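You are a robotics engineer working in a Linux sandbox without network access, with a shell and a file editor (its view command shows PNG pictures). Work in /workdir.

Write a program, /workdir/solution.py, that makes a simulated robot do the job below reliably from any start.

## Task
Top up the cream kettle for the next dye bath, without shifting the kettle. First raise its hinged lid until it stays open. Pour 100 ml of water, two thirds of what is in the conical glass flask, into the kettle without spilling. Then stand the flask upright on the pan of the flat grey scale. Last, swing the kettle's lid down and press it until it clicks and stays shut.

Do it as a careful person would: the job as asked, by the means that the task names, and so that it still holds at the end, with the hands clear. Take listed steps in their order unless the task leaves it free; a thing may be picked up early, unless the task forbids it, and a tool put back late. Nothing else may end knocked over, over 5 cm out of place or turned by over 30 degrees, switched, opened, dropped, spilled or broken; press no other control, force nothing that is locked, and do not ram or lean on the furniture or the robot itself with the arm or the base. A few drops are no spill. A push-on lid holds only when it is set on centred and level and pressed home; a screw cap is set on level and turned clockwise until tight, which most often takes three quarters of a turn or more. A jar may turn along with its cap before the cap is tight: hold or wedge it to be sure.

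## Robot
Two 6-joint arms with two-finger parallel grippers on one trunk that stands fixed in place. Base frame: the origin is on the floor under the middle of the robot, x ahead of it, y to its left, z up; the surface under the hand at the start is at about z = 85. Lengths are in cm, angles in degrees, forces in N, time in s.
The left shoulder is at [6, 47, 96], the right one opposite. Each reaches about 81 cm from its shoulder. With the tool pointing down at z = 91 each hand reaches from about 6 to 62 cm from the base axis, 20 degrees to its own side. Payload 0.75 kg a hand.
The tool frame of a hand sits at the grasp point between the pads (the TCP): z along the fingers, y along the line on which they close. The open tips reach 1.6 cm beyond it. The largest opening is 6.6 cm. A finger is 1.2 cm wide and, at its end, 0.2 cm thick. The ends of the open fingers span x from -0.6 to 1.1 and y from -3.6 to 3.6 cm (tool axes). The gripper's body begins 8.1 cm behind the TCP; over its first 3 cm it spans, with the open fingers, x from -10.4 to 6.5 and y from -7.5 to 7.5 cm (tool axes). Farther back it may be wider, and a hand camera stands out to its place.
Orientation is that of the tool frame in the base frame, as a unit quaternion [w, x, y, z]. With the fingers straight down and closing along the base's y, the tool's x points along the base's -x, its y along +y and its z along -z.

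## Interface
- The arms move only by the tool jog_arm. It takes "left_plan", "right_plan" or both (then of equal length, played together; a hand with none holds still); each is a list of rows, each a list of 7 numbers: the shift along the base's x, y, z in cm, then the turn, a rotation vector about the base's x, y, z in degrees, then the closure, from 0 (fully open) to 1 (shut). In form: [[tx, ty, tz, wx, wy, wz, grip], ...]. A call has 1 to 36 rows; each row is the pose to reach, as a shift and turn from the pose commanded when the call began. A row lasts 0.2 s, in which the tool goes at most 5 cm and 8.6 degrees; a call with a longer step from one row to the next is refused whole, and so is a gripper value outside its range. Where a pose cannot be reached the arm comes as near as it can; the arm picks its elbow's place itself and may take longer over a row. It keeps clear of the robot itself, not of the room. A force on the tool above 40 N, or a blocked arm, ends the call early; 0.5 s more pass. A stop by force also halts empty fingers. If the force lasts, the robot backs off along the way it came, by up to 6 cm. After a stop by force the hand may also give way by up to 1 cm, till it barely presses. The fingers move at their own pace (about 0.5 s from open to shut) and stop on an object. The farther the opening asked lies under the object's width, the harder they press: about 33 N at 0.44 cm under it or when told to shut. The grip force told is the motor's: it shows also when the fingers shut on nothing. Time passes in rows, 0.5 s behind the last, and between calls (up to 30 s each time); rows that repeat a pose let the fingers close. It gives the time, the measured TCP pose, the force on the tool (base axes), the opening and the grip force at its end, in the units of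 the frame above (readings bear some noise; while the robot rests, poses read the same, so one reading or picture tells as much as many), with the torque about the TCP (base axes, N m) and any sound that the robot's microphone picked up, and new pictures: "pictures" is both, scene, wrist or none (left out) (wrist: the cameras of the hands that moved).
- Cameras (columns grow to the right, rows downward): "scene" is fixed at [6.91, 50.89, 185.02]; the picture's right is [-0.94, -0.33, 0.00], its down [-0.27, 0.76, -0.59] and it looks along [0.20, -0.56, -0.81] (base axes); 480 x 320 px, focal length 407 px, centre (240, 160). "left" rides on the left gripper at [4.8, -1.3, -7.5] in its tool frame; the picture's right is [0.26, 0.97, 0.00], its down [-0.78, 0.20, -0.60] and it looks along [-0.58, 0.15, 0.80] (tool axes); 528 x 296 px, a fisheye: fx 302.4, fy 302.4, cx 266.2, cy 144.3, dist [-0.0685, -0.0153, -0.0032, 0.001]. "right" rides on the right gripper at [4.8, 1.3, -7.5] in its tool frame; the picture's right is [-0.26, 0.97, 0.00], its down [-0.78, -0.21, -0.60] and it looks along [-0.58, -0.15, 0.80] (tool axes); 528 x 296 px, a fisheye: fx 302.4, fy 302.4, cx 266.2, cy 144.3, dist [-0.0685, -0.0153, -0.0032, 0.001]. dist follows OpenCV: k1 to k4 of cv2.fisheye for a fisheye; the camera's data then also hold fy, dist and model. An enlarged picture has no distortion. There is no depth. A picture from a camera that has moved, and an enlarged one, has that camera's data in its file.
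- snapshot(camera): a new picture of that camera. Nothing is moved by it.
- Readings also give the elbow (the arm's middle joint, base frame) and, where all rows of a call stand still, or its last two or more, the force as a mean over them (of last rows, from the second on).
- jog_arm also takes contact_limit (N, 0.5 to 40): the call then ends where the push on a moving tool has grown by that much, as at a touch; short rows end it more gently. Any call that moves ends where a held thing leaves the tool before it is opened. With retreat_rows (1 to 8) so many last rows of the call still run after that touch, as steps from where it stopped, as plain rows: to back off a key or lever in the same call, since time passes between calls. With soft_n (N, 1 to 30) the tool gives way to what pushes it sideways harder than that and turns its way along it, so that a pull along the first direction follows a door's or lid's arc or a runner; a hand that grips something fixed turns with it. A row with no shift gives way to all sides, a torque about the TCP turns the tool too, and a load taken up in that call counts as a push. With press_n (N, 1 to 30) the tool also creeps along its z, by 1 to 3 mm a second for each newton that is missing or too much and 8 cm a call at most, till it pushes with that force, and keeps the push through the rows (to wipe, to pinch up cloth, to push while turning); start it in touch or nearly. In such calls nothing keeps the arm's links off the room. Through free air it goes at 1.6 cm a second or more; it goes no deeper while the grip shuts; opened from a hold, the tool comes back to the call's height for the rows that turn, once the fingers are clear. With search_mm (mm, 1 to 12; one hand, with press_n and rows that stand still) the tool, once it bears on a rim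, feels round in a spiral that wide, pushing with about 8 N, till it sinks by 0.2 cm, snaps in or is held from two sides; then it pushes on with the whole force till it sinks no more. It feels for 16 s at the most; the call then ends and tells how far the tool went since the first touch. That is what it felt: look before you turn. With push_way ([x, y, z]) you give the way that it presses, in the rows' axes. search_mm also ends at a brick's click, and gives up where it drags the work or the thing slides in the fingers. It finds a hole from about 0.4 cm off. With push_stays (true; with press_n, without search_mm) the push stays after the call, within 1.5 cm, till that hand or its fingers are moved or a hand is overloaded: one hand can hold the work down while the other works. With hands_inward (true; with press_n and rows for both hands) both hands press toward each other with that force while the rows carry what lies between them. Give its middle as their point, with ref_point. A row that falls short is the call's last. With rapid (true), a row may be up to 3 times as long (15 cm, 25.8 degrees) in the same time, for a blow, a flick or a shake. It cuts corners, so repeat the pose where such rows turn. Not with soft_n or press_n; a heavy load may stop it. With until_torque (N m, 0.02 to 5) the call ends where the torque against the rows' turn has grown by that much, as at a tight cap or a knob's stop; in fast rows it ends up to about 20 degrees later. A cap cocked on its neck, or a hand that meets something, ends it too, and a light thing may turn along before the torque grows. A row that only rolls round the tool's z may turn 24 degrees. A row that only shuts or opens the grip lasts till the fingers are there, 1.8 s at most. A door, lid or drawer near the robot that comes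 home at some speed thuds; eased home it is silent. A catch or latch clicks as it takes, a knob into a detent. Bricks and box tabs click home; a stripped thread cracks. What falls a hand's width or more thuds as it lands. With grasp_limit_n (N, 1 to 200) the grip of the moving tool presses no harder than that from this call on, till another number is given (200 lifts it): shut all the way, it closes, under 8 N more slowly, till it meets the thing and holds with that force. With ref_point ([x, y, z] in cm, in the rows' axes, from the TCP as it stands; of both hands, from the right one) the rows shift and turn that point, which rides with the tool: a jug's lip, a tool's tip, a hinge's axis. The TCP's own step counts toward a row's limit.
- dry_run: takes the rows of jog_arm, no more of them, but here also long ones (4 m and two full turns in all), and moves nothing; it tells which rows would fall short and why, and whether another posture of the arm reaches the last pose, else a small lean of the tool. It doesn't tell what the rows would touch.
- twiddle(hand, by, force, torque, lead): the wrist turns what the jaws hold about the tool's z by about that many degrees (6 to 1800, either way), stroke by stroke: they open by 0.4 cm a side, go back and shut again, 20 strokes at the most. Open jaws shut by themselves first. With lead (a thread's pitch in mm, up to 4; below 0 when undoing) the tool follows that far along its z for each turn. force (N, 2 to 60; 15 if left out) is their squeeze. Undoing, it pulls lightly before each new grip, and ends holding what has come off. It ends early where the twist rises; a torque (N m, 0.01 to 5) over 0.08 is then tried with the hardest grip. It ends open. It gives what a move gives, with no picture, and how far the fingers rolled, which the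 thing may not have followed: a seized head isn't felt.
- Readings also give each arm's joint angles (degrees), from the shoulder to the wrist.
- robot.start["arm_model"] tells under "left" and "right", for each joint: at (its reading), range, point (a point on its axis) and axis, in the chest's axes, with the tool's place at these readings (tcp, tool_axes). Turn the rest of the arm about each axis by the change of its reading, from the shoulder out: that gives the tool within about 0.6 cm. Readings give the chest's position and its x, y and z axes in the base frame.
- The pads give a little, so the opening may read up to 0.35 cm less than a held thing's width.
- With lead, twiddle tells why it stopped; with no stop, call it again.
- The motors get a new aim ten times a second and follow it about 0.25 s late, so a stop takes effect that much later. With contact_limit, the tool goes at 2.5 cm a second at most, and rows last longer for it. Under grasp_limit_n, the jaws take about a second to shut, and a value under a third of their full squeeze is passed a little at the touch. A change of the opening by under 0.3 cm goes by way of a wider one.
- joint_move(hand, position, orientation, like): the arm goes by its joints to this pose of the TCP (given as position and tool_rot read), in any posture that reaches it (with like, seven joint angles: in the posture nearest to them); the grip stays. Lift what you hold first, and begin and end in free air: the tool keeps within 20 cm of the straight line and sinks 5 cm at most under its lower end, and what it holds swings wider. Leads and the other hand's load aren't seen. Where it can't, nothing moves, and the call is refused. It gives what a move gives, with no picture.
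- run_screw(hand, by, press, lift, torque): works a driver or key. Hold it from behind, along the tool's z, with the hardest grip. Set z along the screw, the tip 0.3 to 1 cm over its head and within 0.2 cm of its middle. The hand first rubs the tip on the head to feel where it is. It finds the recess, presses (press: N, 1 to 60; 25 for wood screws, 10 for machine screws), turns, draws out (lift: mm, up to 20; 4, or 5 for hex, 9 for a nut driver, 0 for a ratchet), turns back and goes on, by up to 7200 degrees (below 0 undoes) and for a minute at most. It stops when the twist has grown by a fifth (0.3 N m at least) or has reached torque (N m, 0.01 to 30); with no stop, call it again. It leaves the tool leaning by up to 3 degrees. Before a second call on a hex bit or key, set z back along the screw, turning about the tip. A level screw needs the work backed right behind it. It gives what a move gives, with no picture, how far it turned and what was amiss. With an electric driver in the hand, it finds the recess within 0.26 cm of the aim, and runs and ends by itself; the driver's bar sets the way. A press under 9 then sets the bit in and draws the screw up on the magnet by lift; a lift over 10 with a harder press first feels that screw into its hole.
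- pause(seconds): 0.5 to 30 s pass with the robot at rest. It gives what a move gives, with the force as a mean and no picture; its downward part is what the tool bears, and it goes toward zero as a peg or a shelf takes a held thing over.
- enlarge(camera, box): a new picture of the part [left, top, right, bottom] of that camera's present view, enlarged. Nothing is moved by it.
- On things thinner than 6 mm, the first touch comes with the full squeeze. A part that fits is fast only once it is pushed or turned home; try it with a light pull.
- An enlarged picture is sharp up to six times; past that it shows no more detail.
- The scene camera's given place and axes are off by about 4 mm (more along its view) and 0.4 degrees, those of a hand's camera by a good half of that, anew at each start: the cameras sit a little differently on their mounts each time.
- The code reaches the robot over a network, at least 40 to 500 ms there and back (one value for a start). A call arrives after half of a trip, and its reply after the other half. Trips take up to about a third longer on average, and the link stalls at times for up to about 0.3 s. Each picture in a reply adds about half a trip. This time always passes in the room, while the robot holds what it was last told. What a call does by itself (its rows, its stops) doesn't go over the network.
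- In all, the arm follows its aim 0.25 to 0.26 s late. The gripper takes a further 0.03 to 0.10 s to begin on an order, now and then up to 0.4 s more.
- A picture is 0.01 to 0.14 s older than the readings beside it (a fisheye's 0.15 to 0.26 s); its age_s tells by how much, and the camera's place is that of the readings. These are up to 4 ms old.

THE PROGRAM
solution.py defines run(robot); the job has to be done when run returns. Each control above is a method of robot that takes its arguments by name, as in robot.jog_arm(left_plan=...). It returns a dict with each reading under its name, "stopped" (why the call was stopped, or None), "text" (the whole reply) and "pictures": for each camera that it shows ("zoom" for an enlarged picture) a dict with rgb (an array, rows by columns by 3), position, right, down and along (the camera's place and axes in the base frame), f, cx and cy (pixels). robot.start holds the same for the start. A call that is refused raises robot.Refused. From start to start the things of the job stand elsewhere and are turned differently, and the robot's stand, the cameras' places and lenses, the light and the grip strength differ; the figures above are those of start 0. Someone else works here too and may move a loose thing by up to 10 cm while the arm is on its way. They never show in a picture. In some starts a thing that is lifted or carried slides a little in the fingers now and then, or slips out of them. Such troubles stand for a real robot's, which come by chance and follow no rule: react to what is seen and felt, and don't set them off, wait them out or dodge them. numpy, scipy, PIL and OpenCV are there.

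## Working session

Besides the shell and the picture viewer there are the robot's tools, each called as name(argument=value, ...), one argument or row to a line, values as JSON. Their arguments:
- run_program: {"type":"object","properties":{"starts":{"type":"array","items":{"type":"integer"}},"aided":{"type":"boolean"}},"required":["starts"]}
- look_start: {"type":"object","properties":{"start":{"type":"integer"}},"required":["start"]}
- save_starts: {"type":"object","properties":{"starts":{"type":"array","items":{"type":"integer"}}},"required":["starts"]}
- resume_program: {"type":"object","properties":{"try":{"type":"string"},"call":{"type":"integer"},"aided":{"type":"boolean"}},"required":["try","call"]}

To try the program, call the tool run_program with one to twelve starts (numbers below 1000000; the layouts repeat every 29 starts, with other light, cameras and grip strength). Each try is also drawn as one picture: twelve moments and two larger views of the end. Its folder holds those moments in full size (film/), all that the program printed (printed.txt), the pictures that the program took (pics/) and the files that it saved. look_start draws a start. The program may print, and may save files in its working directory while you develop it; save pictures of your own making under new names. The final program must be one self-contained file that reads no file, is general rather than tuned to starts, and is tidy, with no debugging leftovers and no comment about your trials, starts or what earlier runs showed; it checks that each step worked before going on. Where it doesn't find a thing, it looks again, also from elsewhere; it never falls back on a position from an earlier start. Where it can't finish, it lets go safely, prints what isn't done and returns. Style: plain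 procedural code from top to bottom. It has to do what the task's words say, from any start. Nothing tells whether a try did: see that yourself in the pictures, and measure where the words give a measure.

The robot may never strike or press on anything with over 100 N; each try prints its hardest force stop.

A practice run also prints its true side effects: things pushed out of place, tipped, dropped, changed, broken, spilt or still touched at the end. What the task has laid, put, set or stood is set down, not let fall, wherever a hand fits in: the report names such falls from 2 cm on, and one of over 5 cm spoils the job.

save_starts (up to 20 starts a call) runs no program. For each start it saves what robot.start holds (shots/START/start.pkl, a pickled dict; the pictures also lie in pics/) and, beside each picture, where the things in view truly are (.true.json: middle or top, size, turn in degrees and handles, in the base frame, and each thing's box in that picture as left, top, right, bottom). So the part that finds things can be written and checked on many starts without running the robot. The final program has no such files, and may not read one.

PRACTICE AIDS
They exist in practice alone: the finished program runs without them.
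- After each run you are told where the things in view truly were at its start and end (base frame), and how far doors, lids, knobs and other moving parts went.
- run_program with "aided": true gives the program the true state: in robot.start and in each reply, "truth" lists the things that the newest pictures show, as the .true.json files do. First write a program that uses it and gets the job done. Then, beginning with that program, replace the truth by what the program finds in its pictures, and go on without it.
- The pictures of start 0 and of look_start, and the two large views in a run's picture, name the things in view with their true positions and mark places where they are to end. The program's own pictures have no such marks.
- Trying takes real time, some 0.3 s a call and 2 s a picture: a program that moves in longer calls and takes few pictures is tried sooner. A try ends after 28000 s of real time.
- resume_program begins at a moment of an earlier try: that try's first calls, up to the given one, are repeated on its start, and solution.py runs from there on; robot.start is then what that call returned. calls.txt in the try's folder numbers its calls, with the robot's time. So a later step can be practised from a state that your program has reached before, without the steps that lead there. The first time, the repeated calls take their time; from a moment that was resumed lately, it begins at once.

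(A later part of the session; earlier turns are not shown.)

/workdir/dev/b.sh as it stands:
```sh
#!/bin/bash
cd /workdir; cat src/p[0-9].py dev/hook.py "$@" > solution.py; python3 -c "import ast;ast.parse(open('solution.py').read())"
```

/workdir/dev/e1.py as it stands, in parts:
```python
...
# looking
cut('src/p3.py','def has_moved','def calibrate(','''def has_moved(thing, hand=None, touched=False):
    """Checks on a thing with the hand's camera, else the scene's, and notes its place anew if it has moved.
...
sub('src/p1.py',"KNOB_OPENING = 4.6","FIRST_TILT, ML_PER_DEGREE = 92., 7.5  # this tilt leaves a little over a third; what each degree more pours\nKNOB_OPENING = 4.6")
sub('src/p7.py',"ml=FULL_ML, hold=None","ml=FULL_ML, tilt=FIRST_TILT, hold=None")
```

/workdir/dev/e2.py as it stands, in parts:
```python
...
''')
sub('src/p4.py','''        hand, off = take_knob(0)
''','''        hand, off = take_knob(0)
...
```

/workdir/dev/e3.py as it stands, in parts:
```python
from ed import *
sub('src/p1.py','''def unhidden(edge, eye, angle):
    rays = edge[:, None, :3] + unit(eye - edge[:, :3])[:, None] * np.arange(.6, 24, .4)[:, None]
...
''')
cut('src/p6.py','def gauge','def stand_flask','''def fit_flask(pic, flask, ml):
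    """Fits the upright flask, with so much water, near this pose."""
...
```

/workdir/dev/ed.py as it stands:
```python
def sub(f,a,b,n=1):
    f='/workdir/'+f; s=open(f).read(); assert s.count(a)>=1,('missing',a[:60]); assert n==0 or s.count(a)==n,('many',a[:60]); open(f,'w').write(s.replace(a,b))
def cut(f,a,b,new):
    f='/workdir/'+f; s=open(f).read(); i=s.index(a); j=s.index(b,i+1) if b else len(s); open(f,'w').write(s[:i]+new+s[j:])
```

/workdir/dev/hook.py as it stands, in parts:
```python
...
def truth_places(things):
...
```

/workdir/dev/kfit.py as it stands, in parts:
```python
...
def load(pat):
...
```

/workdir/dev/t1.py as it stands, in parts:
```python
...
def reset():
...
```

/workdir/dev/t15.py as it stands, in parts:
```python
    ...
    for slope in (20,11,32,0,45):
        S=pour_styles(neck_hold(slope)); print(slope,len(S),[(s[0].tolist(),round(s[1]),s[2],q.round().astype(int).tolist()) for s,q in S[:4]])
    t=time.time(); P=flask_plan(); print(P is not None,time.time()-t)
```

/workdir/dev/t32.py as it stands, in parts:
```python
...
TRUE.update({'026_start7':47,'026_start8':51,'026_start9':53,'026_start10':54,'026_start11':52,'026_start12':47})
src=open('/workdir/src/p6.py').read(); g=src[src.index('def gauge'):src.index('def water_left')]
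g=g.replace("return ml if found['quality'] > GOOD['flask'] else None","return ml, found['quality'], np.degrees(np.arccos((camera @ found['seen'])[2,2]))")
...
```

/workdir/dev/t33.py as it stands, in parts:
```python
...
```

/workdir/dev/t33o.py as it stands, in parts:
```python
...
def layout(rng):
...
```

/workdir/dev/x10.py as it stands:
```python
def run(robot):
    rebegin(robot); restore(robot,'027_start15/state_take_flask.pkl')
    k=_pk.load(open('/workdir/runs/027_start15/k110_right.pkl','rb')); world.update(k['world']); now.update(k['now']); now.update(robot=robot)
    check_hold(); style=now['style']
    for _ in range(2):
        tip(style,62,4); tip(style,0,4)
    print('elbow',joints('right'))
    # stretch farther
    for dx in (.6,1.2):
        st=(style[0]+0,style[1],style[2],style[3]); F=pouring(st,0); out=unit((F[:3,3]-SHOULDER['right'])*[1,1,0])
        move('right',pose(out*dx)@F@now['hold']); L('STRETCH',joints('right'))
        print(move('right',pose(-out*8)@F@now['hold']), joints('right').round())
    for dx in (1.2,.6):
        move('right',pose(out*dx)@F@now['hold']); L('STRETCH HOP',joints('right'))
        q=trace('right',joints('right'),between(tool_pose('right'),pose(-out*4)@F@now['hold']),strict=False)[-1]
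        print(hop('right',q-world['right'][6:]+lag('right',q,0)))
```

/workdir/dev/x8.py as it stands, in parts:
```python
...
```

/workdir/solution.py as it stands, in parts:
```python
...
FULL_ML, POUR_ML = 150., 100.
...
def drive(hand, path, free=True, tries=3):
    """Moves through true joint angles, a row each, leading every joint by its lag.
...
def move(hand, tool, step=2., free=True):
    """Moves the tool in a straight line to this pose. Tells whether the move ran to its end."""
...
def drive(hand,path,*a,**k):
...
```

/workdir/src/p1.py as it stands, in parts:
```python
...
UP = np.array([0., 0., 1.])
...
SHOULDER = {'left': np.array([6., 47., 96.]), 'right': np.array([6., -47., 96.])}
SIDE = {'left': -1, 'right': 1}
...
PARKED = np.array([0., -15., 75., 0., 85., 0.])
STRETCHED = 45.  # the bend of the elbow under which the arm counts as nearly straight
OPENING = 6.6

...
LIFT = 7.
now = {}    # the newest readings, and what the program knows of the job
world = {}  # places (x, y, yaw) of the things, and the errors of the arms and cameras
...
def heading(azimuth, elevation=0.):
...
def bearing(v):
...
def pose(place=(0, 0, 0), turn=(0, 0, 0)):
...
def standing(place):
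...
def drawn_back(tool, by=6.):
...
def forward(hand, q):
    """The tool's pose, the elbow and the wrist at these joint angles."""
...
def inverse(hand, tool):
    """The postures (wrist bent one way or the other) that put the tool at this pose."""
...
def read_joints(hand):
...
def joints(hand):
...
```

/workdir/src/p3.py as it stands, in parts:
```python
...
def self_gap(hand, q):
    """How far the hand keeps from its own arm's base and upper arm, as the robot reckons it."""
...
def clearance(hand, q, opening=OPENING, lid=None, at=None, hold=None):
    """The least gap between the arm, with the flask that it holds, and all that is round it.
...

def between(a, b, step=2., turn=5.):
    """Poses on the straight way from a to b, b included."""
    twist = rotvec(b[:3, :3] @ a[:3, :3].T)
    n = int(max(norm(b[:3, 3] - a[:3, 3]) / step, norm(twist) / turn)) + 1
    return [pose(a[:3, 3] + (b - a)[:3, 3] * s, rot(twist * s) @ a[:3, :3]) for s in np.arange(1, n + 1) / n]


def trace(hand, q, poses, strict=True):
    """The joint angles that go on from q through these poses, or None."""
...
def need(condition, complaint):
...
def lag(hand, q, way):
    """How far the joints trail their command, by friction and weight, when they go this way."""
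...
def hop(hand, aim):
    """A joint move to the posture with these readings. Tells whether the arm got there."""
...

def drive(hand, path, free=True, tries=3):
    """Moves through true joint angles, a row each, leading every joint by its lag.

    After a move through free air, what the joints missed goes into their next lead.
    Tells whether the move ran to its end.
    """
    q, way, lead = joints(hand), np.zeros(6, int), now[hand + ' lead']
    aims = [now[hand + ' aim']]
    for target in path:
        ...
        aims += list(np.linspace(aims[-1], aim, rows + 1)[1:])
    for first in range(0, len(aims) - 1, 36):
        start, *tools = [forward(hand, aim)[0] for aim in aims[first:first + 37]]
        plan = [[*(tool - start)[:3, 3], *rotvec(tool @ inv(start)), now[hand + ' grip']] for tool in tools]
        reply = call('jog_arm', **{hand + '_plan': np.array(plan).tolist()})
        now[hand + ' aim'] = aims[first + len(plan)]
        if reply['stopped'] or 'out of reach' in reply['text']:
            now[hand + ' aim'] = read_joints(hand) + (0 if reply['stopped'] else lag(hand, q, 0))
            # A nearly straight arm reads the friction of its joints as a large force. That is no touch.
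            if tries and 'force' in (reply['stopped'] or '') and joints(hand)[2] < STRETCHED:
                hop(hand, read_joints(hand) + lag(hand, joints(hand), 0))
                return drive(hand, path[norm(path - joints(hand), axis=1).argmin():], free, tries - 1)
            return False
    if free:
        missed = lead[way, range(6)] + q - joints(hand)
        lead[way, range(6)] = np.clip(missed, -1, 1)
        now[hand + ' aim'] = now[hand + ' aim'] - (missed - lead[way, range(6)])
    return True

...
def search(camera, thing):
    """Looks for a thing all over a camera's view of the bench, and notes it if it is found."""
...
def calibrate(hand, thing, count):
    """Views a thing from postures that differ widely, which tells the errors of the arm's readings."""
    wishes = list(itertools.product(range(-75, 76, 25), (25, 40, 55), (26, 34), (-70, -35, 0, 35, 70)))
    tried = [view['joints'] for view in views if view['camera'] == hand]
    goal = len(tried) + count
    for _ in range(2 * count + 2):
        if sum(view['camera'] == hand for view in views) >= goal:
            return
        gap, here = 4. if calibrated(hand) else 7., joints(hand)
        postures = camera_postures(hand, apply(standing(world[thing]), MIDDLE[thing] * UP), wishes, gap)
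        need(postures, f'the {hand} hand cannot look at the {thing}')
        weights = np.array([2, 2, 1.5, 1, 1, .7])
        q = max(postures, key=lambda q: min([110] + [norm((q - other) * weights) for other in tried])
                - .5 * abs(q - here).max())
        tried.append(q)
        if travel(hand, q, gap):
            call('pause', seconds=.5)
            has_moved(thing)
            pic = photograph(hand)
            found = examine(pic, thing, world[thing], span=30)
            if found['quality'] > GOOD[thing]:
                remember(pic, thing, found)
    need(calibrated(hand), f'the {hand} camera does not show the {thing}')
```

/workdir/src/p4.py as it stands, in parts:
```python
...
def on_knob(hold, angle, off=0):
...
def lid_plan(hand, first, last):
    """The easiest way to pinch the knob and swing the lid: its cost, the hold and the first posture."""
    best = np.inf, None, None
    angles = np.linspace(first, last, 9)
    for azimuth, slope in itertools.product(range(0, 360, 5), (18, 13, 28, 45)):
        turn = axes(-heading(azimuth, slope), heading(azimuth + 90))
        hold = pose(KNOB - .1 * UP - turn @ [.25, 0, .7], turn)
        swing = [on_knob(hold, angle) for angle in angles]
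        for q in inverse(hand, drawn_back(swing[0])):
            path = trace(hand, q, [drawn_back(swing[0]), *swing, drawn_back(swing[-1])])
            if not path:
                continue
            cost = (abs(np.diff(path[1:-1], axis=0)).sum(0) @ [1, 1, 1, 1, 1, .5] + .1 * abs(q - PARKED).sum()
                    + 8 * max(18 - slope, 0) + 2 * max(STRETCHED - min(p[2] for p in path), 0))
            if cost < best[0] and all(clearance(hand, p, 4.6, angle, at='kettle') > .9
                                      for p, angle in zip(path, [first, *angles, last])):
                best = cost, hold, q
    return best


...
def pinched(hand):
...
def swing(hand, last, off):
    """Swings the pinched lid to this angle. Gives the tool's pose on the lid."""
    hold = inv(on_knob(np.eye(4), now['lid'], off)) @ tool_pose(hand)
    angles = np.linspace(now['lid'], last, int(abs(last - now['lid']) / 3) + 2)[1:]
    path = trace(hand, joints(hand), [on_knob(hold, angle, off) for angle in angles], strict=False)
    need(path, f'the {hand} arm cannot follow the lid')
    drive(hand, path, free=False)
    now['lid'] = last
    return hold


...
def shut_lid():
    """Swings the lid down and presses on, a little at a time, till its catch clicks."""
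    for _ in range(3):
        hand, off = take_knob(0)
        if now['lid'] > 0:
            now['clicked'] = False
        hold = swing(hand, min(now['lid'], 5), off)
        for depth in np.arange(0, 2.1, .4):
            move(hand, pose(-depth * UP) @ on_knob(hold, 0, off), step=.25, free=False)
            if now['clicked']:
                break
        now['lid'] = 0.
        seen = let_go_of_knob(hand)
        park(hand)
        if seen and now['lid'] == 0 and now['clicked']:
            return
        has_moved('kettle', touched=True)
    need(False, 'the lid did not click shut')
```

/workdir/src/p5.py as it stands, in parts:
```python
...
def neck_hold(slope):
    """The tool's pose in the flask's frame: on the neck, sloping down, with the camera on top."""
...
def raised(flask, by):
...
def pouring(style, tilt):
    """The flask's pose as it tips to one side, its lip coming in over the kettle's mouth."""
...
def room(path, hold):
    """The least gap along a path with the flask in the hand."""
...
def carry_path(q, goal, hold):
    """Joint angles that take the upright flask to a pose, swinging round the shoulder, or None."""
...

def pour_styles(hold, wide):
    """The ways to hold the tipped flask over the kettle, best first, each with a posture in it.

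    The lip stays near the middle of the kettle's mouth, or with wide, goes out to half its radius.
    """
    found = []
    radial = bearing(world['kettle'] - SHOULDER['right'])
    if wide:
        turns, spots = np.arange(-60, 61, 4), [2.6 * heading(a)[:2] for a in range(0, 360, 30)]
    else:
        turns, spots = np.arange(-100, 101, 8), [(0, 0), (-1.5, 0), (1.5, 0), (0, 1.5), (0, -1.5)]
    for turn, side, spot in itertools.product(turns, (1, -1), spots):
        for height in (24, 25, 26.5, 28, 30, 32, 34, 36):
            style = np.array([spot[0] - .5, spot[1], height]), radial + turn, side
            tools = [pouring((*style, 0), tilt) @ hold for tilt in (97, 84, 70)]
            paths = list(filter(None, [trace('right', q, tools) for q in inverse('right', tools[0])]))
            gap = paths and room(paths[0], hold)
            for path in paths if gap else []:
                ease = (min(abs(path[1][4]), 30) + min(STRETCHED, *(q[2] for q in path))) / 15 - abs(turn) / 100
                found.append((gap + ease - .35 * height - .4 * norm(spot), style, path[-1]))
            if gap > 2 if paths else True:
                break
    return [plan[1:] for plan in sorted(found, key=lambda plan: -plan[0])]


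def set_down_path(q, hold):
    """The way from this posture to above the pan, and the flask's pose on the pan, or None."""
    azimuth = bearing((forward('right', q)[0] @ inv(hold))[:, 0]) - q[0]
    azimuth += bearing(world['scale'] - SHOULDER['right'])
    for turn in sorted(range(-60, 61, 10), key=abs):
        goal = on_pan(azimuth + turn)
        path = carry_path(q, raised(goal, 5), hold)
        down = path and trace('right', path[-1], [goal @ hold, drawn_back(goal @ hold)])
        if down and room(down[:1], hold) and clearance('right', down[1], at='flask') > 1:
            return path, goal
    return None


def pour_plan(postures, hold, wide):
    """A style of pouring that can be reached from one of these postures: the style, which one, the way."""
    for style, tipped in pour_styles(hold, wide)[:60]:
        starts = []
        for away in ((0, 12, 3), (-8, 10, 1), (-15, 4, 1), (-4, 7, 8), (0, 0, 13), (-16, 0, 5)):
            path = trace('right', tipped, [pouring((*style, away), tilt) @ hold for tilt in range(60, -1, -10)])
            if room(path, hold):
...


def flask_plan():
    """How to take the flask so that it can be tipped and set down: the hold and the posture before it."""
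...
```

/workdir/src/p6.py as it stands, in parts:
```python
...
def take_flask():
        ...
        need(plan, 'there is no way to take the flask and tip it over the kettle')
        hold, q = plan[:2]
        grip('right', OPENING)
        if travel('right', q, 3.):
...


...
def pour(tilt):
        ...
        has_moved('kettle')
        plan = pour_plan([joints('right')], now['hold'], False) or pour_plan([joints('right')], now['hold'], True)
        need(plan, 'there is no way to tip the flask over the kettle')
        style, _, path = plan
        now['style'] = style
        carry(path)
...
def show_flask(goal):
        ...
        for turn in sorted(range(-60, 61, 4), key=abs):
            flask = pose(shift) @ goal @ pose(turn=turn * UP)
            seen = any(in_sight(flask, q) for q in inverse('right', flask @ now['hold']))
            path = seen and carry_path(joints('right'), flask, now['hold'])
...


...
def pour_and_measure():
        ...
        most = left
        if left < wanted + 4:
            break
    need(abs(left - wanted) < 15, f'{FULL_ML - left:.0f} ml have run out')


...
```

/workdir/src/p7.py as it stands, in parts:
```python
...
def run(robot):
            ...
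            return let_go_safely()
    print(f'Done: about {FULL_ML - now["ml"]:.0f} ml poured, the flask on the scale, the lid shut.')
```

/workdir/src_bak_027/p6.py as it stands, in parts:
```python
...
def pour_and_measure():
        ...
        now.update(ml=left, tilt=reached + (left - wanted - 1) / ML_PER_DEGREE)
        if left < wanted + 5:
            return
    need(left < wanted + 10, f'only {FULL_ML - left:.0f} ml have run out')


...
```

```bash
cd /workdir && grep -E " call |STRETCH|drive miss|REFUSED" runs/030_start15/log.txt | cut -c1-150
```

```text
[144.4]  call 2 jog_arm right 26 q [47, 49, 47, 83, 32, 27] F [18.8, 18.2, -4.1] w 3.21 32.3  
[144.4]   drive miss [-0.16, -0.37, 0.03, 0.35, -0.21, 0.66] dq [12.9, -10.0, 17.4, 12.9, -24.5, -73.1] lag [0.14, -3.74, -0.35, 0.59, -0.05, -0.83]
[148.7]  call 3 jog_arm right 17 q [33, 58, 30, 70, 57, 100] F [-28.9, -17.6, -7.3] w 3.21 31.9  
[148.7]   drive miss [0.0, -0.08, -0.03, 0.21, 0.23, -0.22] dq [-13.3, 9.4, -17.2, -13.0, 24.5, 73.4] lag [-0.19, -0.59, -1.51, 0.18, 0.24, 0.76]
[154.5]  call 4 jog_arm right 25 q [46, 49, 46, 83, 33, 27] F [21.1, 19.0, -2.7] w 3.17 29.9  
[154.5]   drive miss [0.05, 0.13, -0.01, 0.05, 0.48, 0.39] dq [13.1, -9.2, 16.2, 12.8, -23.8, -73.1] lag [0.31, -3.96, 0.19, 0.78, -0.68, -1.28]
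[158.7]  call 5 jog_arm right 17 q [33, 59, 28, 69, 57, 101] F [-30.4, -18.1, -7.6] w 3.13 29.1  
[158.7]   drive miss [-0.14, 0.12, 0.06, -0.0, -0.2, -0.23] dq [-13.1, 9.8, -17.3, -13.7, 23.8, 74.0] lag [-0.16, -1.06, -0.78, 0.58, 0.1, 0.56]
[160.7]  call 6 jog_arm right 6 q [34, 61, 25, 68, 58, 104] F [-29.2, -19.3, -8.2] w 3.13 29.5  
[160.7]   drive miss [0.13, -0.16, -0.04, 0.32, -0.17, 0.14] dq [0.2, 1.8, -3.9, -1.3, 0.7, 2.8] lag [0.28, -0.95, -0.65, 0.67, -0.29, 0.06]
[160.7] STRETCH [31.92, 60.25, 24.76, 73.22, 56.1, 103.9]
[164.1]  call 7 jog_arm right 36 q [34, 60, 28, 68, 57, 102] F [-5.9, -3.9, -2.3] w 3.13 28.7 stopped in row 13 (right hand): the force on the tool pa
[165.1]  call 8 joint_move right 0 q [34, 60, 28, 68, 57, 101] F [-1.0, 0.9, -2.7] w 3.13 28.8  stops so far: 1, the hardest at 40 N
[167.6]  call 9 jog_arm right 30 q [34, 60, 31, 69, 57, 100] F [1.1, 0.8, 0.4] w 3.13 28.9 stopped in row 9 (right hand): the force on the tool passed
[168.6]  call 10 joint_move right 0 q [34, 60, 31, 68, 57, 100] F [11.5, 8.4, -1.0] w 3.13 29.1  stops so far: 2, the hardest at 40 N
[174.2]  call 11 jog_arm right 24 q [31, 39, 64, 80, 56, 81] F [20.7, 13.5, -2.7] w 3.13 29.5  stops so far: 2, the hardest at 40 N
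[174.2]   drive miss [-0.15, 0.14, 0.01, -0.45, -0.28, -1.35] dq [-2.3, -20.9, 33.3, 11.3, -1.0, -18.8] lag [-0.17, -3.6, 0.1, 0.96, 0.21, 0.06]
[174.2]   drive miss [-0.15, 0.14, 0.01, -0.45, -0.28, -1.35] dq [-2.4, -21.9, 36.1, 11.4, -1.4, -20.1] lag [-0.17, -3.6, 0.1, 0.96, 0.21, 0.06]
[174.2]   drive miss [-0.15, 0.14, 0.01, -0.45, -0.28, -1.35] dq [-2.3, -22.2, 39.8, 12.1, -1.8, -23.0] lag [-0.17, -3.6, 0.1, 0.96, 0.21, 0.06]
[182.2]  call 12 jog_arm right 36 q [34, 63, 21, 67, 58, 106] F [-29.8, -20.7, -8.1] w 3.13 29.5  stops so far: 2, the hardest at 40 N
[183.3]  call 13 jog_arm right 2 q [34, 64, 19, 66, 58, 106] F [-31.0, -19.6, -7.9] w 3.13 29.0  stops so far: 2, the hardest at 40 N
[183.3]   drive miss [0.01, -0.19, 0.05, 0.34, -0.07, -0.0] dq [2.5, 25.1, -45.0, -13.5, 2.3, 25.5] lag [0.19, -0.85, -0.82, 0.63, -0.03, 0.11]
[183.3] STRETCH [32.12, 63.15, 19.56, 71.82, 56.6, 106.4]
[187.2]  call 14 jog_arm right 36 q [34, 63, 24, 68, 58, 103] F [0.7, -0.7, 0.8] w 3.13 28.9 stopped in row 15 (right hand): the force on the tool pas
[188.2]  call 15 joint_move right 0 q [34, 63, 24, 68, 58, 103] F [2.2, 2.3, -2.0] w 3.13 28.8  stops so far: 3, the hardest at 40 N
[190.9]  call 16 jog_arm right 36 q [34, 62, 26, 68, 57, 102] F [12.2, 7.2, 2.2] w 3.13 29.2 stopped in row 10 (right hand): the force on the tool pas
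[191.9]  call 17 joint_move right 0 q [34, 62, 26, 68, 57, 102] F [10.1, 7.3, -0.8] w 3.13 28.9  stops so far: 4, the hardest at 40 N
[194.6]  call 18 jog_arm right 36 q [34, 62, 28, 68, 57, 102] F [-20.7, -13.9, -5.1] w 3.13 29.1 stopped in row 10 (right hand): the force on the tool
[195.6]  call 19 joint_move right 0 q [34, 62, 28, 67, 57, 102] F [-19.9, -11.9, -7.8] w 3.13 29.5  stops so far: 5, the hardest at 40 N
[198.0]  call 20 jog_arm right 33 q [34, 61, 29, 68, 57, 101] F [-13.3, -8.8, -2.7] w 3.13 29.3 stopped in row 9 (right hand): the force on the tool p
[198.0]   drive miss [-2.39, 5.51, 6.97, 0.65, -3.08, 1.13] dq [-0.1, -0.8, 1.1, 0.2, 0.0, -0.5] lag [0.0, 0.0, 0.0, 0.0, 0.0, 0.0]
[198.0]   drive miss [-2.39, 5.51, 6.97, 0.65, -3.08, 1.13] dq [-0.1, -1.3, 2.7, -0.3, -0.3, -0.4] lag [0.0, 0.0, 0.0, 0.0, 0.0, 0.0]
[198.0]   drive miss [-2.39, 5.51, 6.97, 0.65, -3.08, 1.13] dq [-0.2, -1.7, 5.0, -0.2, -0.4, -2.2] lag [0.0, 0.0, 0.0, 0.0, 0.0, 0.0]
[198.0]   drive miss [-2.39, 5.51, 6.97, 0.65, -3.08, 1.13] dq [-0.2, -2.5, 9.8, 1.3, -1.0, -5.4] lag [0.0, 0.0, 0.0, 0.0, 0.0, 0.0]
[200.1]  call 21 jog_arm right 6 q [34, 64, 16, 66, 58, 108] F [-29.1, -18.7, -9.2] w 3.13 29.0  stops so far: 6, the hardest at 40 N
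[200.1]   drive miss [1.75, -0.16, -0.39, -0.03, 1.23, -0.89] dq [0.1, 2.6, -12.6, -1.6, 1.2, 6.8] lag [0.2, -0.84, -0.02, 0.67, -0.48, -0.72]
[200.1] STRETCH HOP [32.02, 63.25, 16.76, 71.52, 56.8, 107.8]
[201.5]  call 22 joint_move right 0 q [33, 62, 28, 69, 57, 101] F [-19.4, -13.8, -6.3] w 3.13 28.8 stopped (right hand): the force on the tool passed 
[205.1]  call 23 jog_arm right 14 q [34, 60, 23, 68, 57, 103] F [2.6, 0.1, -10.9] w 3.13 29.4  stops so far: 7, the hardest at 40 N
[205.1]   drive miss [1.98, -0.28, -0.31, -0.37, 1.45, -1.78] dq [0.4, -1.7, -4.5, -0.9, -0.5, 2.0] lag [-0.02, -3.32, -0.02, 0.55, -0.38, -0.62]
[205.1] STRETCH HOP [32.12, 59.55, 23.56, 73.62, 55.4, 103.3]
[206.6]  call 24 joint_move right 0 q [32, 49, 49, 75, 56, 90] F [25.5, 17.9, -2.4] w 3.13 29.3  stops so far: 7, the hardest at 40 N
```

```bash
cd /workdir && cat > dev/t48.py <<'E'
import re,glob,numpy as np
for f in sorted(glob.glob('/workdir/runs/02[4-7]_start*/log.txt')):
    o=[];pq=None
    for l in open(f):
        m=re.search(r'call (\d+) (\w+) (\w+) (\d+) q (\[.*?\]) F (\[.*?\]) w (\S+)',l)
        if m:
            q=eval(m[5]); F=np.linalg.norm(eval(m[6]))
            if pq and pq[0]==m[3] and min(q[2],pq[1][2])<38 and m[2]!='pause' and q[1]<pq[1][1]: o.append(f"{m[3][0]}{m[2][1:3]}{'F' if 2.7<float(m[7])<4 else ''} {pq[1][1]},{pq[1][2]}>{q[1]},{q[2]}:{F:.0f}")
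            pq=m[3],q
    if o: print(f.split('/')[-2],' | '.join(o))
E
python3 dev/t48.py; cat > dev/t49.py <<'E'
from t33 import *
for s in range(29):
    T=json.load(open(f'/workdir/shots/{s}/pics/000_scene.true.json'))['things']; reset(); P=truth_places(T)
    if len(P)<3: print(s,'missing'); continue
    world.update(P); line=f"{s} {world['kettle'].round().astype(int).tolist()}"
    for a,b in ((0,82),(82,0)):
        hand=min(SIDE,key=lambda h: lid_plan(h,a,b)[0]+60*(h=='right')); _,hold,q=lid_plan(hand,a,b)
        p=trace(hand,q,[on_knob(hold,x) for x in np.linspace(a,b,9)]); line+=f" {hand[0]} {min(x[2] for x in p):.0f}"
    now['lid']=82.; hold,q,(style,q1,way)=flask_plan()
    tipp=trace('right',way[-1],[pouring(style,t)@hold for t in range(2,98,10)],strict=False)
    print(line,'h',style[0][2],'elbow',[round(p[2]) for p in tipp],'q1',round(tipp[0][1]),round(tipp[7][1]),round(tipp[-1][1]),'q4',round(tipp[-1][4]),flush=True)
E
cd dev; python3 t49.py
```

```text
024_start2 roi 71,26>63,25:7 | roi 63,25>57,31:34 | roi 57,31>51,38:29 | rog 64,23>63,24:33 | rog 63,25>62,25:33 | rog 63,26>62,25:8 | rog 63,25>62,26:31 | rog 63,25>62,27:33 | rog 62,26>47,57:27
025_start13 rogF 46,35>41,39:29 | rogF 44,37>40,43:29
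025_start16 rogF 47,31>43,36:33 | rogF 43,36>26,59:25
025_start17 rogF 52,34>50,37:32 | rogF 52,34>44,46:28 | rogF 63,24>61,27:11 | rogF 61,27>59,31:32 | rogF 61,27>60,29:31 | rogF 60,29>54,51:27
025_start19 loi 34,33>15,40:27 | rogF 48,32>47,36:30 | rogF 47,36>46,35:31 | rogF 46,35>28,56:25
025_start2 roi 71,26>63,25:16 | roi 63,25>57,32:34 | roi 57,32>51,38:29 | rog 64,23>63,24:34 | rog 63,25>47,56:27 | rogF 60,28>59,31:29 | rogF 59,31>58,31:31 | rogF 58,31>46,52:28 | rog 63,25>48,50:26
026_start12 rogF 44,37>41,40:31
026_start8 roi 66,32>50,58:23
027_start14 rogF 56,34>51,38:31 | rogF 56,34>51,39:33
027_start15 rogF 59,29>57,32:33
027_start21 rogF 50,37>48,40:28 | rogF 52,34>50,37:30 | rogF 50,37>37,61:24
0 [38, 15, 153] l 84 l 80 h 25.0 elbow [51, 50, 50, 49, 48, 46, 43, 41, 44, 46] q1 40 52 51 q4 28
1 [35, 9, -7] l 64 l 64 h 25.0 elbow [106, 102, 98, 94, 89, 85, 80, 76, 76, 76] q1 -1 32 33 q4 43
2 [48, 14, -66] r 34 r 29 h 25.0 elbow [62, 59, 55, 50, 45, 39, 31, 24, 26, 28] q1 36 63 61 q4 27
3 [38, 12, 72] l 90 l 90 h 26.5 elbow [72, 70, 67, 63, 60, 56, 52, 48, 48, 48] q1 27 47 48 q4 -61
4 [30, 3, -1] l 72 l 74 h 26.5 elbow [118, 115, 112, 110, 107, 103, 100, 97, 98, 98] q1 -20 15 16 q4 40
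5 [30, 10, 10] l 93 l 95 h 26.5 elbow [104, 100, 96, 92, 88, 83, 78, 74, 75, 75] q1 -2 31 32 q4 44
6 [32, 6, 7] l 81 l 83 h 26.5 elbow [109, 106, 102, 99, 95, 91, 86, 83, 83, 84] q1 -8 25 26 q4 46
7 [39, 10, 72] l 86 l 86 h 26.5 elbow [70, 69, 68, 66, 64, 62, 59, 57, 57, 57] q1 28 42 43 q4 -52
8 [38, 10, -24] r 54 r 60 h 26.5 elbow [86, 84, 81, 78, 75, 71, 67, 64, 65, 65] q1 24 38 38 q4 22
9 [45, 10, 5] l 48 l 48 h 25.0 elbow [95, 90, 85, 80, 75, 69, 63, 57, 58, 58] q1 9 43 44 q4 40
10 [32, 17, 32] l 115 l 118 h 25.0 elbow [88, 83, 78, 73, 68, 62, 55, 49, 49, 49] q1 20 48 49 q4 -52
11 [29, 5, 7] l 88 l 90 h 26.5 elbow [114, 111, 108, 105, 101, 98, 94, 91, 91, 92] q1 -15 19 21 q4 45
12 [32, 16, -74] l 62 l 62 h 36.0 elbow [90, 84, 79, 73, 67, 60, 52, 45, 45, 45] q1 6 39 39 q4 -29
13 [38, 16, -137] l 118 l 118 h 36.0 elbow [86, 80, 75, 68, 61, 54, 45, 37, 37, 37] q1 10 44 44 q4 -29
14 [44, 16, 111] l 82 l 82 h 25.0 elbow [83, 78, 72, 66, 59, 52, 43, 35, 35, 36] q1 18 56 57 q4 -38
15 [42, 11, 124] l 68 l 63 h 26.5 elbow [46, 47, 48, 49, 49, 48, 47, 46, 49, 51] q1 45 48 46 q4 27
16 [36, 12, -66] r 54 r 48 h 34.0 elbow [69, 67, 64, 61, 58, 54, 50, 47, 48, 49] q1 20 40 39 q4 26
17 [34, 15, -157] l 122 l 122 h 30.0 elbow [64, 63, 60, 58, 55, 52, 49, 46, 47, 49] q1 34 45 44 q4 29
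18 [44, 8, 19] l 66 l 68 h 25.0 elbow [93, 88, 84, 79, 74, 68, 62, 57, 57, 57] q1 17 43 45 q4 -53
19 [45, 10, -92] l 47 l 47 h 36.0 elbow [89, 84, 78, 72, 66, 59, 51, 43, 43, 43] q1 7 40 40 q4 -29
20 [38, 11, -125] l 95 l 98 h 36.0 elbow [93, 88, 83, 77, 71, 65, 58, 51, 51, 51] q1 4 35 36 q4 -39
21 [38, 15, -152] l 117 l 117 h 30.0 elbow [65, 62, 59, 56, 52, 48, 42, 38, 39, 41] q1 28 50 48 q4 28
22 [33, 11, 106] l 89 l 85 h 25.0 elbow [105, 101, 97, 92, 88, 83, 78, 74, 74, 75] q1 0 33 34 q4 43
23 [38, 3, 7] l 60 l 63 h 25.0 elbow [113, 110, 106, 103, 99, 95, 91, 87, 87, 88] q1 -9 24 26 q4 46
24 [33, 12, 88] l 97 l 97 h 26.5 elbow [75, 74, 72, 71, 69, 67, 64, 62, 62, 63] q1 25 38 40 q4 52
25 [37, 14, -3] l 69 l 69 h 26.5 elbow [93, 89, 84, 79, 74, 69, 63, 57, 58, 58] q1 8 41 42 q4 40
26 [32, 6, 71] l 85 l 85 h 26.5 elbow [91, 89, 87, 85, 82, 79, 76, 74, 73, 73] q1 13 31 33 q4 64
27 [39, 13, 29] l 96 l 99 h 26.5 elbow [97, 91, 85, 79, 72, 65, 57, 50, 50, 50] q1 11 46 47 q4 -51
28 [34, 11, 21] l 97 l 100 h 25.0 elbow [104, 101, 96, 92, 88, 83, 78, 74, 74, 74] q1 0 33 34 q4 43
```

```bash
cd /workdir/dev && python3 - <<'E'
from ed import *
sub('src/p1.py',"STRETCHED = 45.  # the bend of the elbow under which the arm counts as nearly straight\n","STRETCHED = 45.  # under this bend of the elbow, the joints' friction reads as a large force on the tool\n")
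sub('src/p3.py','tries=3):','tries=6):')
sub('src/p3.py',"""            # A nearly straight arm reads the friction of its joints as a large force. That is no touch.
""","""            # Friction alone can stop a stretched arm. It sags at such a stop, so it is raised before it goes on.
""")
sub('src/p3.py',"hop(hand, read_joints(hand) + lag(hand, joints(hand), 0))","hop(hand, read_joints(hand) + lag(hand, joints(hand), 0) - [0, 2.5, 0, 0, 0, 0])")
sub('src/p3.py','''def between(a, b''','''def stretch(path):
    """A cost that grows as the elbow straightens along a path."""
    bend = min(q[2] for q in path)
    return max(STRETCHED - bend, 0) + 4 * max(STRETCHED - 10 - bend, 0)


def between(a, b''')
sub('src/p3.py',"                - .5 * abs(q - here).max())","                - .5 * abs(q - here).max() - stretch([q]))")
sub('src/p4.py',"2 * max(STRETCHED - min(p[2] for p in path), 0))","2 * stretch(path))")
cut('src/p5.py','def pour_styles(hold, wide):','def set_down_path','''def pour_styles(hold, turns, spots):
    """The ways to hold the tipped flask with its lip over these spots: their cost, the style and a posture."""
    found = []
    radial = bearing(world['kettle'] - SHOULDER['right'])
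    for turn, side, spot in itertools.product(turns, (1, -1), spots):
        for height in (24, 25, 26.5, 28, 30, 32, 34, 36):
            style = np.array([spot[0] - .5, spot[1], height]), radial + turn, side
            tools = [pouring((*style, 0), tilt) @ hold for tilt in (97, 84, 70)]
            paths = list(filter(None, [trace('right', q, tools) for q in inverse('right', tools[0])]))
            gap = paths and room(paths[0], hold)
            for path in paths if gap else []:
                strain = (max(30 - abs(path[1][4]), 0) + stretch(path)) / 15 + abs(turn) / 100
                found.append((.35 * (height - 24) + .4 * norm(spot) + 2.5 - gap + strain, style, path[-1]))
            if gap > 2 if paths else True:
                break
    return sorted(found, key=lambda plan: plan[0])[:60]


def best_styles(hold):
    """Yields the styles of pouring, best first. The lip leaves the middle of the kettle's mouth only at need."""
    near = pour_styles(hold, range(-100, 101, 8), [(0, 0), (-1.5, 0), (1.5, 0), (0, 1.5), (0, -1.5)])
    yield from itertools.takewhile(lambda plan: plan[2][2] > STRETCHED - 10, near)
    wide = pour_styles(hold, range(-60, 61, 4), [2.6 * heading(a)[:2] for a in range(0, 360, 30)])
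    yield from sorted(near + wide, key=lambda plan: plan[0])


''')
cut('src/p5.py','def pour_plan(',None,'''def pour_plan(postures, hold):
    """A style of pouring that one of these postures leads to: its cost, the style, that posture and the way."""
    for cost, style, tipped in best_styles(hold):
        starts = []
        for away in ((0, 12, 3), (-8, 10, 1), (-15, 4, 1), (-4, 7, 8), (0, 0, 13), (-16, 0, 5)):
            path = trace('right', tipped, [pouring((*style, away), tilt) @ hold for tilt in range(60, -1, -10)])
            if room(path, hold):
                starts.append((away, path))
        for away, path in sorted(starts, key=lambda start: stretch(start[1])):
            for q in [q for q in postures if (q * path[-1])[3:5].min() > 0][:3]:
                way = carry_path(q, pouring((*style, away), 0), hold)
                if way and abs(way[-1] - path[-1]).max() < 1 and set_down_path(way[-1], hold):
                    return cost + stretch(path + way) / 15, (*style, away), q, way
    return None


def flask_plan():
    """How to take the flask so that it can be tipped and set down: the hold and the posture before it."""
    plans = []
    for slope in (20, 11, 32):
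        hold, grasps = neck_hold(slope), []
        for azimuth in range(-180, 180, 6):
            flask = standing([*world['flask'][:2], azimuth])
            tools = [drawn_back(flask @ hold), flask @ hold, raised(flask, LIFT) @ hold]
            for path in filter(None, [trace('right', q, tools) for q in inverse('right', tools[0])]):
                if min(clearance('right', q, at='flask') for q in path) > 1.2:
                    strain = max(6 - min(self_gap('right', q) for q in path), 0) + abs(path[0][4]) / 30
                    grasps.append((strain + max(path[0][2] - 140, 0) / 5, tuple(path[-1]), path[0]))
        before = {lifted: q for _, lifted, q in sorted(grasps)}
        plan = before and pour_plan([np.array(q) for q in before], hold)
        if plan:
            plans.append((plan[0], slope, hold, before[tuple(plan[2])]))
            if plan[0] < 2.5:
                break
    return min(plans)[2:] if plans else None


''')
sub('src/p6.py',"plan = pour_plan([joints('right')], now['hold'], False) or pour_plan([joints('right')], now['hold'], True)","plan = pour_plan([joints('right')], now['hold'])")
sub('src/p6.py',"        style, _, path = plan\n","        _, style, _, path = plan\n")
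sub('src/p6.py',"        hold, q = plan[:2]\n","        hold, q = plan\n")
sub('src/p6.py',"""        flask = pose(shift) @ goal @ pose(turn=turn * UP)
            seen""","""        flask = pose(shift) @ goal @ pose(turn=turn * UP)
            seen""")
sub('dev/t15.py',"pour_styles(neck_hold(slope))","list(best_styles(neck_hold(slope)))")
open('t50.py','w').write('''from t33 import *
def full_plan():
    P=flask_plan()
    if not P: return None
    hold,q=P; F=forward('right',q)[0]@pose([0,0,6]); q1=trace('right',q,[F,pose(LIFT*UP)@F])[-1]
    r=pour_plan([q1],hold)
    return r and (hold,*r)
def show(s):
    t=time.time(); now['lid']=82.; P=full_plan(); W=world['kettle'].round().astype(int).tolist()
    if not P: print(s,W,'FAIL',flush=True); return
    hold,cost,style,q1,way=P
    tipp=trace('right',way[-1],[pouring(style,t)@hold for t in range(2,98,10)],strict=False)
    print(s,W,'slope',round(np.degrees(np.arcsin(-hold[2,2]))),'cost',round(cost,1),'h',style[0][2],'spot',round(norm(style[0][:2]+[.5,0]),1),'elbow',round(min(p[2] for p in tipp+way)),[round(p[2]) for p in tipp[::3]],'q4',round(tipp[-1][4]),'t',round(time.time()-t),flush=True)
if __name__=='__main__':
  if sys.argv[1]=='real':
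    for s in range(29):
        reset(); world.update(truth_places(json.load(open(f'/workdir/shots/{s}/pics/000_scene.true.json'))['things'])); show(s)
  else:
    for s in range(int(sys.argv[1]),int(sys.argv[2])):
        rng=np.random.default_rng([s,5]); reset(); world.update(layout(rng))
        for h in SIDE: world[h][6:]=rng.normal(0,[1,1,1,2.5,1.5,1.5])
        show(s)
''')
E
(python3 t50.py real > /tmp/a0; python3 t50.py 0 40 > /tmp/a2) & python3 t50.py 40 120 > /tmp/a1; wait; cat /tmp/a0; cat /tmp/a1 /tmp/a2 | awk '{e=0;for(i=1;i<=NF;i++) if($i=="elbow") e=$(i+1); if (e<33) print}'; cat /tmp/a1 /tmp/a2 | grep -o 'spot [0-9.]*' | sort | uniq -c
```

```text
0 [38, 15, 153] slope 20 cost 2.1 h 25.0 spot 1.5 elbow 41 [51, 49, 43, 46] q4 28 t 1
1 [35, 9, -7] slope 20 cost 2.0 h 25.0 spot 1.5 elbow 76 [106, 94, 80, 76] q4 43 t 2
2 [48, 14, -66] slope 11 cost 3.4 h 24.0 spot 2.6 elbow 37 [72, 60, 43, 40] q4 23 t 4
3 [38, 12, 72] slope 20 cost 1.3 h 26.5 spot 0.0 elbow 48 [72, 63, 52, 48] q4 -61 t 2
4 [30, 3, -1] slope 20 cost 1.5 h 26.5 spot 1.5 elbow 97 [118, 110, 100, 98] q4 40 t 3
5 [30, 10, 10] slope 20 cost 1.4 h 26.5 spot 0.0 elbow 74 [104, 92, 78, 75] q4 44 t 2
6 [32, 6, 7] slope 20 cost 1.4 h 26.5 spot 0.0 elbow 83 [109, 99, 86, 84] q4 46 t 3
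7 [39, 10, 72] slope 20 cost 1.3 h 26.5 spot 0.0 elbow 57 [70, 66, 59, 57] q4 -52 t 2
8 [38, 10, -24] slope 20 cost 2.2 h 24.0 spot 2.6 elbow 70 [103, 90, 75, 71] q4 42 t 10
9 [45, 10, 5] slope 20 cost 1.5 h 25.0 spot 1.5 elbow 57 [95, 80, 63, 58] q4 40 t 1
10 [32, 17, 32] slope 20 cost 1.3 h 25.0 spot 1.5 elbow 49 [88, 73, 55, 49] q4 -52 t 1
11 [29, 5, 7] slope 20 cost 1.6 h 26.5 spot 1.5 elbow 91 [114, 105, 94, 92] q4 45 t 3
12 [32, 16, -74] slope 11 cost 5.3 h 36.0 spot 1.5 elbow 45 [90, 73, 52, 45] q4 -29 t 5
13 [38, 16, -137] slope 11 cost 5.8 h 36.0 spot 1.5 elbow 37 [86, 68, 45, 37] q4 -29 t 6
14 [44, 16, 111] slope 20 cost 1.6 h 25.0 spot 2.6 elbow 45 [88, 72, 52, 46] q4 -35 t 3
15 [42, 11, 124] slope 20 cost 1.9 h 26.5 spot 0.0 elbow 46 [46, 49, 47, 51] q4 27 t 1
16 [36, 12, -66] slope 11 cost 2.9 h 24.0 spot 2.6 elbow 61 [88, 78, 65, 62] q4 25 t 20
17 [34, 15, -157] slope 11 cost 3.6 h 30.0 spot 1.5 elbow 46 [64, 58, 49, 49] q4 29 t 5
18 [44, 8, 19] slope 20 cost 1.3 h 25.0 spot 1.5 elbow 57 [93, 79, 62, 57] q4 -53 t 2
19 [45, 10, -92] slope 11 cost 5.3 h 36.0 spot 1.5 elbow 43 [89, 72, 51, 43] q4 -29 t 5
20 [38, 11, -125] slope 11 cost 5.0 h 36.0 spot 1.5 elbow 51 [93, 77, 58, 51] q4 -39 t 7
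21 [38, 15, -152] slope 11 cost 4.6 h 30.0 spot 1.5 elbow 38 [65, 56, 42, 41] q4 28 t 7
22 [33, 11, 106] slope 20 cost 1.3 h 25.0 spot 1.5 elbow 74 [105, 92, 78, 75] q4 43 t 2
23 [38, 3, 7] slope 20 cost 1.5 h 25.0 spot 1.5 elbow 87 [113, 103, 91, 88] q4 46 t 3
24 [33, 12, 88] slope 20 cost 1.3 h 26.5 spot 0.0 elbow 62 [75, 71, 64, 63] q4 52 t 2
25 [37, 14, -3] slope 20 cost 1.7 h 26.5 spot 1.5 elbow 57 [93, 79, 63, 58] q4 40 t 2
26 [32, 6, 71] slope 20 cost 1.3 h 26.5 spot 0.0 elbow 73 [91, 85, 76, 73] q4 64 t 2
27 [39, 13, 29] slope 20 cost 1.3 h 26.5 spot 0.0 elbow 50 [97, 79, 57, 50] q4 -51 t 2
28 [34, 11, 21] slope 20 cost 1.3 h 25.0 spot 1.5 elbow 74 [104, 92, 78, 74] q4 43 t 2
86 [38, 7, -153] slope 11 cost 4.6 h 25.0 spot 2.6 elbow 30 [31, 39, 43, 47] q4 65 t 19
15 [31, 21, -91] slope 20 cost 9.5 h 36.0 spot 2.6 elbow 28 [72, 57, 36, 32] q4 22 t 6
     43 spot 0.0
     63 spot 1.5
     14 spot 2.6
```

```bash
cd /workdir && python3 - <<'E'
s=open('dev/x10.py').read(); s=s[:s.index("    for dx in (1.2,.6):")].replace('range(2)','range(1)'); open('dev/x10.py','w').write(s)
E
dev/b.sh dev/x8.py dev/x10.py
```

```text
(no output)
```

resume_program(
  try="027_start15",
  call=110,
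)

```text
start 15: the program ran to its end; ended at 191 s after 22 calls; force stops 7, the hardest at 40 N; side effects: flask is still touched; picture: runs/031_start15/film.png
truly, at the start (base frame, cm): kettle lid middle [42.4, 11.0, 104.9], turned to -0.0 degrees (shut 0.0, open 82.0); conical flask middle [38.0, -37.8, 92.2], turned 177.0 degrees; kettle middle [40.9, 13.3, 94.8], turned 123.0 degrees; yarn scale pan top [50.8, -15.0, 86.8], turned -90.0 degrees; wad of wool waste middle [34.5, -50.5, 85.7], turned 10.0 degrees; wad of wool waste middle [40.0, -53.5, 85.7], turned -40.0 degrees; wad of wool waste middle [46.0, -51.5, 85.7], turned -90.0 degrees; yarn scale tare button middle [40.4, -20.5, 86.9], slid to -0.0 (shut 0.0, open 0.2); empty paper tube middle [55.0, -64.0, 86.4], turned 90.0 degrees; kettle switch middle [47.6, 20.6, 87.2], turned to -0.0 degrees (shut 0.0, open 14.0); lint roller middle [65.2, -34.9, 87.6], turned 0.0 degrees
truly, at the end (base frame, cm): kettle lid middle [39.6, 15.1, 110.6], turned to 82.0 degrees (shut 0.0, open 82.0); conical flask middle [49.0, -4.6, 105.0], turned -144.0 degrees; kettle middle [40.9, 13.3, 94.8], turned 123.0 degrees; yarn scale pan top [50.8, -15.0, 86.8], turned -90.0 degrees; yarn scale middle [49.0, -15.0, 85.9], turned -90.0 degrees; kettle switch middle [47.6, 20.6, 87.2], turned to 0.0 degrees (shut 0.0, open 14.0); navy yarn ball middle [65.6, 22.6, 87.3], turned -173.0 degrees; lint roller middle [65.2, -34.9, 87.6], turned 0.0 degrees; denim heather yarn cop middle [75.5, 18.5, 87.5], turned -70.0 degrees; lint roller drum middle [70.8, -34.9, 87.6], turned to -0.0 degrees (shut 0.0, open 360.0); silver marl yarn cop middle [78.7, 23.2, 91.9], turned 83.0 degrees
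truly, parts that move: kettle lid turns from 0 (shut) to 82 (open) degrees: -0 at the start, -0 to 82 on the way, 82 at the end; yarn scale tare button slides from 0 (shut) to 2 (open) mm: -0 at the start, -0 to -0 on the way, -0 at the end; kettle switch turns from 0 (shut) to 14 (open) degrees: -0 at the start, -0 to -0 on the way, 0 at the end; lint roller drum turns from 0 (shut) to 360 (open) degrees: -0 at the start, -0 to -0 on the way, -0 at the end
elbow [ 31.8181657   58.55420553  28.36109682  74.52122679  55.59904569
 101.59812535]
True [29. 38. 64. 85. 55. 82.]
True [30. 38. 65. 86. 55. 82.]
```

```bash
cd /workdir && grep -E " call |STRETCH|REFUSED" runs/031_start15/log.txt | cut -c1-120
```

```text
[141.4]  call 2 jog_arm right 26 q [34, 58, 30, 69, 56, 98] F [-29.2, -18.9, -7.9] w 3.21 32.3 stopped in row 11 (right 
[142.4]  call 3 joint_move right 0 q [34, 58, 30, 68, 56, 98] F [16.8, 11.1, -5.6] w 3.21 31.9  stops so far: 1, the har
[146.4]  call 4 jog_arm right 16 q [46, 49, 47, 83, 33, 27] F [23.2, 21.3, -2.4] w 3.21 31.7  stops so far: 1, the harde
[150.7]  call 5 jog_arm right 17 q [33, 59, 28, 69, 57, 102] F [-26.3, -15.7, -7.3] w 3.21 31.5  stops so far: 1, the ha
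[152.7]  call 6 jog_arm right 6 q [34, 60, 26, 68, 57, 103] F [-29.8, -20.3, -7.2] w 3.21 31.5  stops so far: 1, the har
[152.7] STRETCH [32.02, 59.45, 26.66, 74.12, 55.7, 102.5]
[156.4]  call 7 jog_arm right 36 q [34, 59, 30, 69, 57, 100] F [-13.5, -8.9, -4.3] w 3.21 31.9 stopped in row 15 (right 
[157.5]  call 8 joint_move right 0 q [34, 59, 30, 69, 57, 100] F [13.0, 9.4, -7.1] w 3.21 31.6  stops so far: 2, the har
[161.9]  call 9 jog_arm right 18 q [31, 39, 63, 79, 56, 82] F [20.1, 13.8, -2.6] w 3.21 31.7  stops so far: 2, the harde
[170.1]  call 10 jog_arm right 36 q [34, 63, 20, 67, 58, 105] F [-6.1, -4.5, -1.3] w 3.17 30.2  stops so far: 2, the har
[171.7]  call 11 jog_arm right 4 q [34, 64, 20, 66, 58, 106] F [-26.5, -18.7, -6.4] w 3.17 30.3  stops so far: 2, the ha
[171.7] STRETCH [32.12, 63.05, 20.06, 71.52, 56.3, 106.1]
[175.5]  call 12 jog_arm right 36 q [34, 63, 24, 67, 58, 104] F [12.5, 7.4, 2.4] w 3.17 29.9 stopped in row 15 (right ha
[176.5]  call 13 joint_move right 0 q [34, 62, 24, 67, 58, 103] F [26.9, 18.0, -2.5] w 3.17 30.3  stops so far: 3, the h
[177.9]  call 14 jog_arm right 34 q [34, 62, 24, 67, 58, 103] F [8.5, 5.1, 2.8] w 3.17 30.8 stopped in row 3 (right hand
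[178.9]  call 15 joint_move right 0 q [34, 62, 24, 66, 58, 102] F [13.1, 9.7, -6.3] w 3.17 30.2  stops so far: 4, the ha
[180.4]  call 16 jog_arm right 30 q [34, 61, 25, 67, 58, 102] F [6.8, 4.0, 2.1] w 3.17 30.2 stopped in row 4 (right hand
[181.5]  call 17 joint_move right 0 q [34, 60, 25, 66, 57, 102] F [17.1, 11.6, -5.7] w 3.17 30.3  stops so far: 5, the h
[182.9]  call 18 jog_arm right 26 q [34, 60, 26, 66, 57, 102] F [-25.7, -16.9, -8.7] w 3.17 30.5 stopped in row 4 (right
[184.0]  call 19 joint_move right 0 q [34, 59, 26, 66, 57, 102] F [5.6, 4.8, -10.2] w 3.17 29.9  stops so far: 6, the ha
[185.4]  call 20 jog_arm right 22 q [34, 59, 27, 66, 57, 102] F [-2.3, -1.4, -1.2] w 3.17 30.7 stopped in row 4 (right h
[186.5]  call 21 joint_move right 0 q [34, 58, 27, 65, 58, 102] F [1.5, 1.9, -12.1] w 3.17 30.3  stops so far: 7, the ha
[190.8]  call 22 jog_arm right 18 q [31, 39, 64, 80, 56, 82] F [19.6, 15.3, -3.2] w 3.17 30.5  stops so far: 7, the hard
```

```bash
cd /workdir/dev && python3 - <<'E'
from ed import *
sub('src/p4.py','''Gives the tool's pose on the lid."""''','''Gives the tool's pose on the lid, or None if it was stopped."""''')
sub('src/p4.py','''    drive(hand, path, free=False)
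    now['lid'] = last
    return hold
''','''    arrived = drive(hand, path, free=False)
    now['lid'] = last
    return hold if arrived else None
''')
sub('src/p4.py','''        for depth in np.arange(0, 2.1, .4):
            move(hand, pose(-depth * UP) @ on_knob(hold, 0, off), step=.25, free=False)
            if now['clicked']:
                break
''','''        for depth in np.arange(0, 2.1, .4):
            if hold is None or not pinched(hand) or depth and now['clicked']:
                break
            move(hand, pose(-depth * UP) @ on_knob(hold, 0, off), step=.25, free=False)
''')
sub('src/p6.py','''        if left < wanted + 4:
            break
    need(abs(left - wanted) < 15, f'{FULL_ML - left:.0f} ml have run out')
''','''        if left < wanted + 5:
            return
    need(left < wanted + 10, f'only {FULL_ML - left:.0f} ml have run out')
''')
sub('src/p7.py','''    print(f'Done: about {FULL_ML - now["ml"]:.0f} ml poured, the flask on the scale, the lid shut.')''','''    poured = FULL_ML - now['ml']
    print('Done:' if poured < POUR_ML + 10 else 'Too much has run out:',
          f'about {poured:.0f} ml poured, the flask on the scale, the lid shut.')''')
s=open('/workdir/src/p6.py').read().rstrip('\n')+'\n\n\n'; open('/workdir/src/p6.py','w').write(s)
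E
cd ..; dev/b.sh dev/x8.py; python3 -m pyflakes solution.py 2>&1 | head
```

```text
python3.13: No module named pyflakes
```

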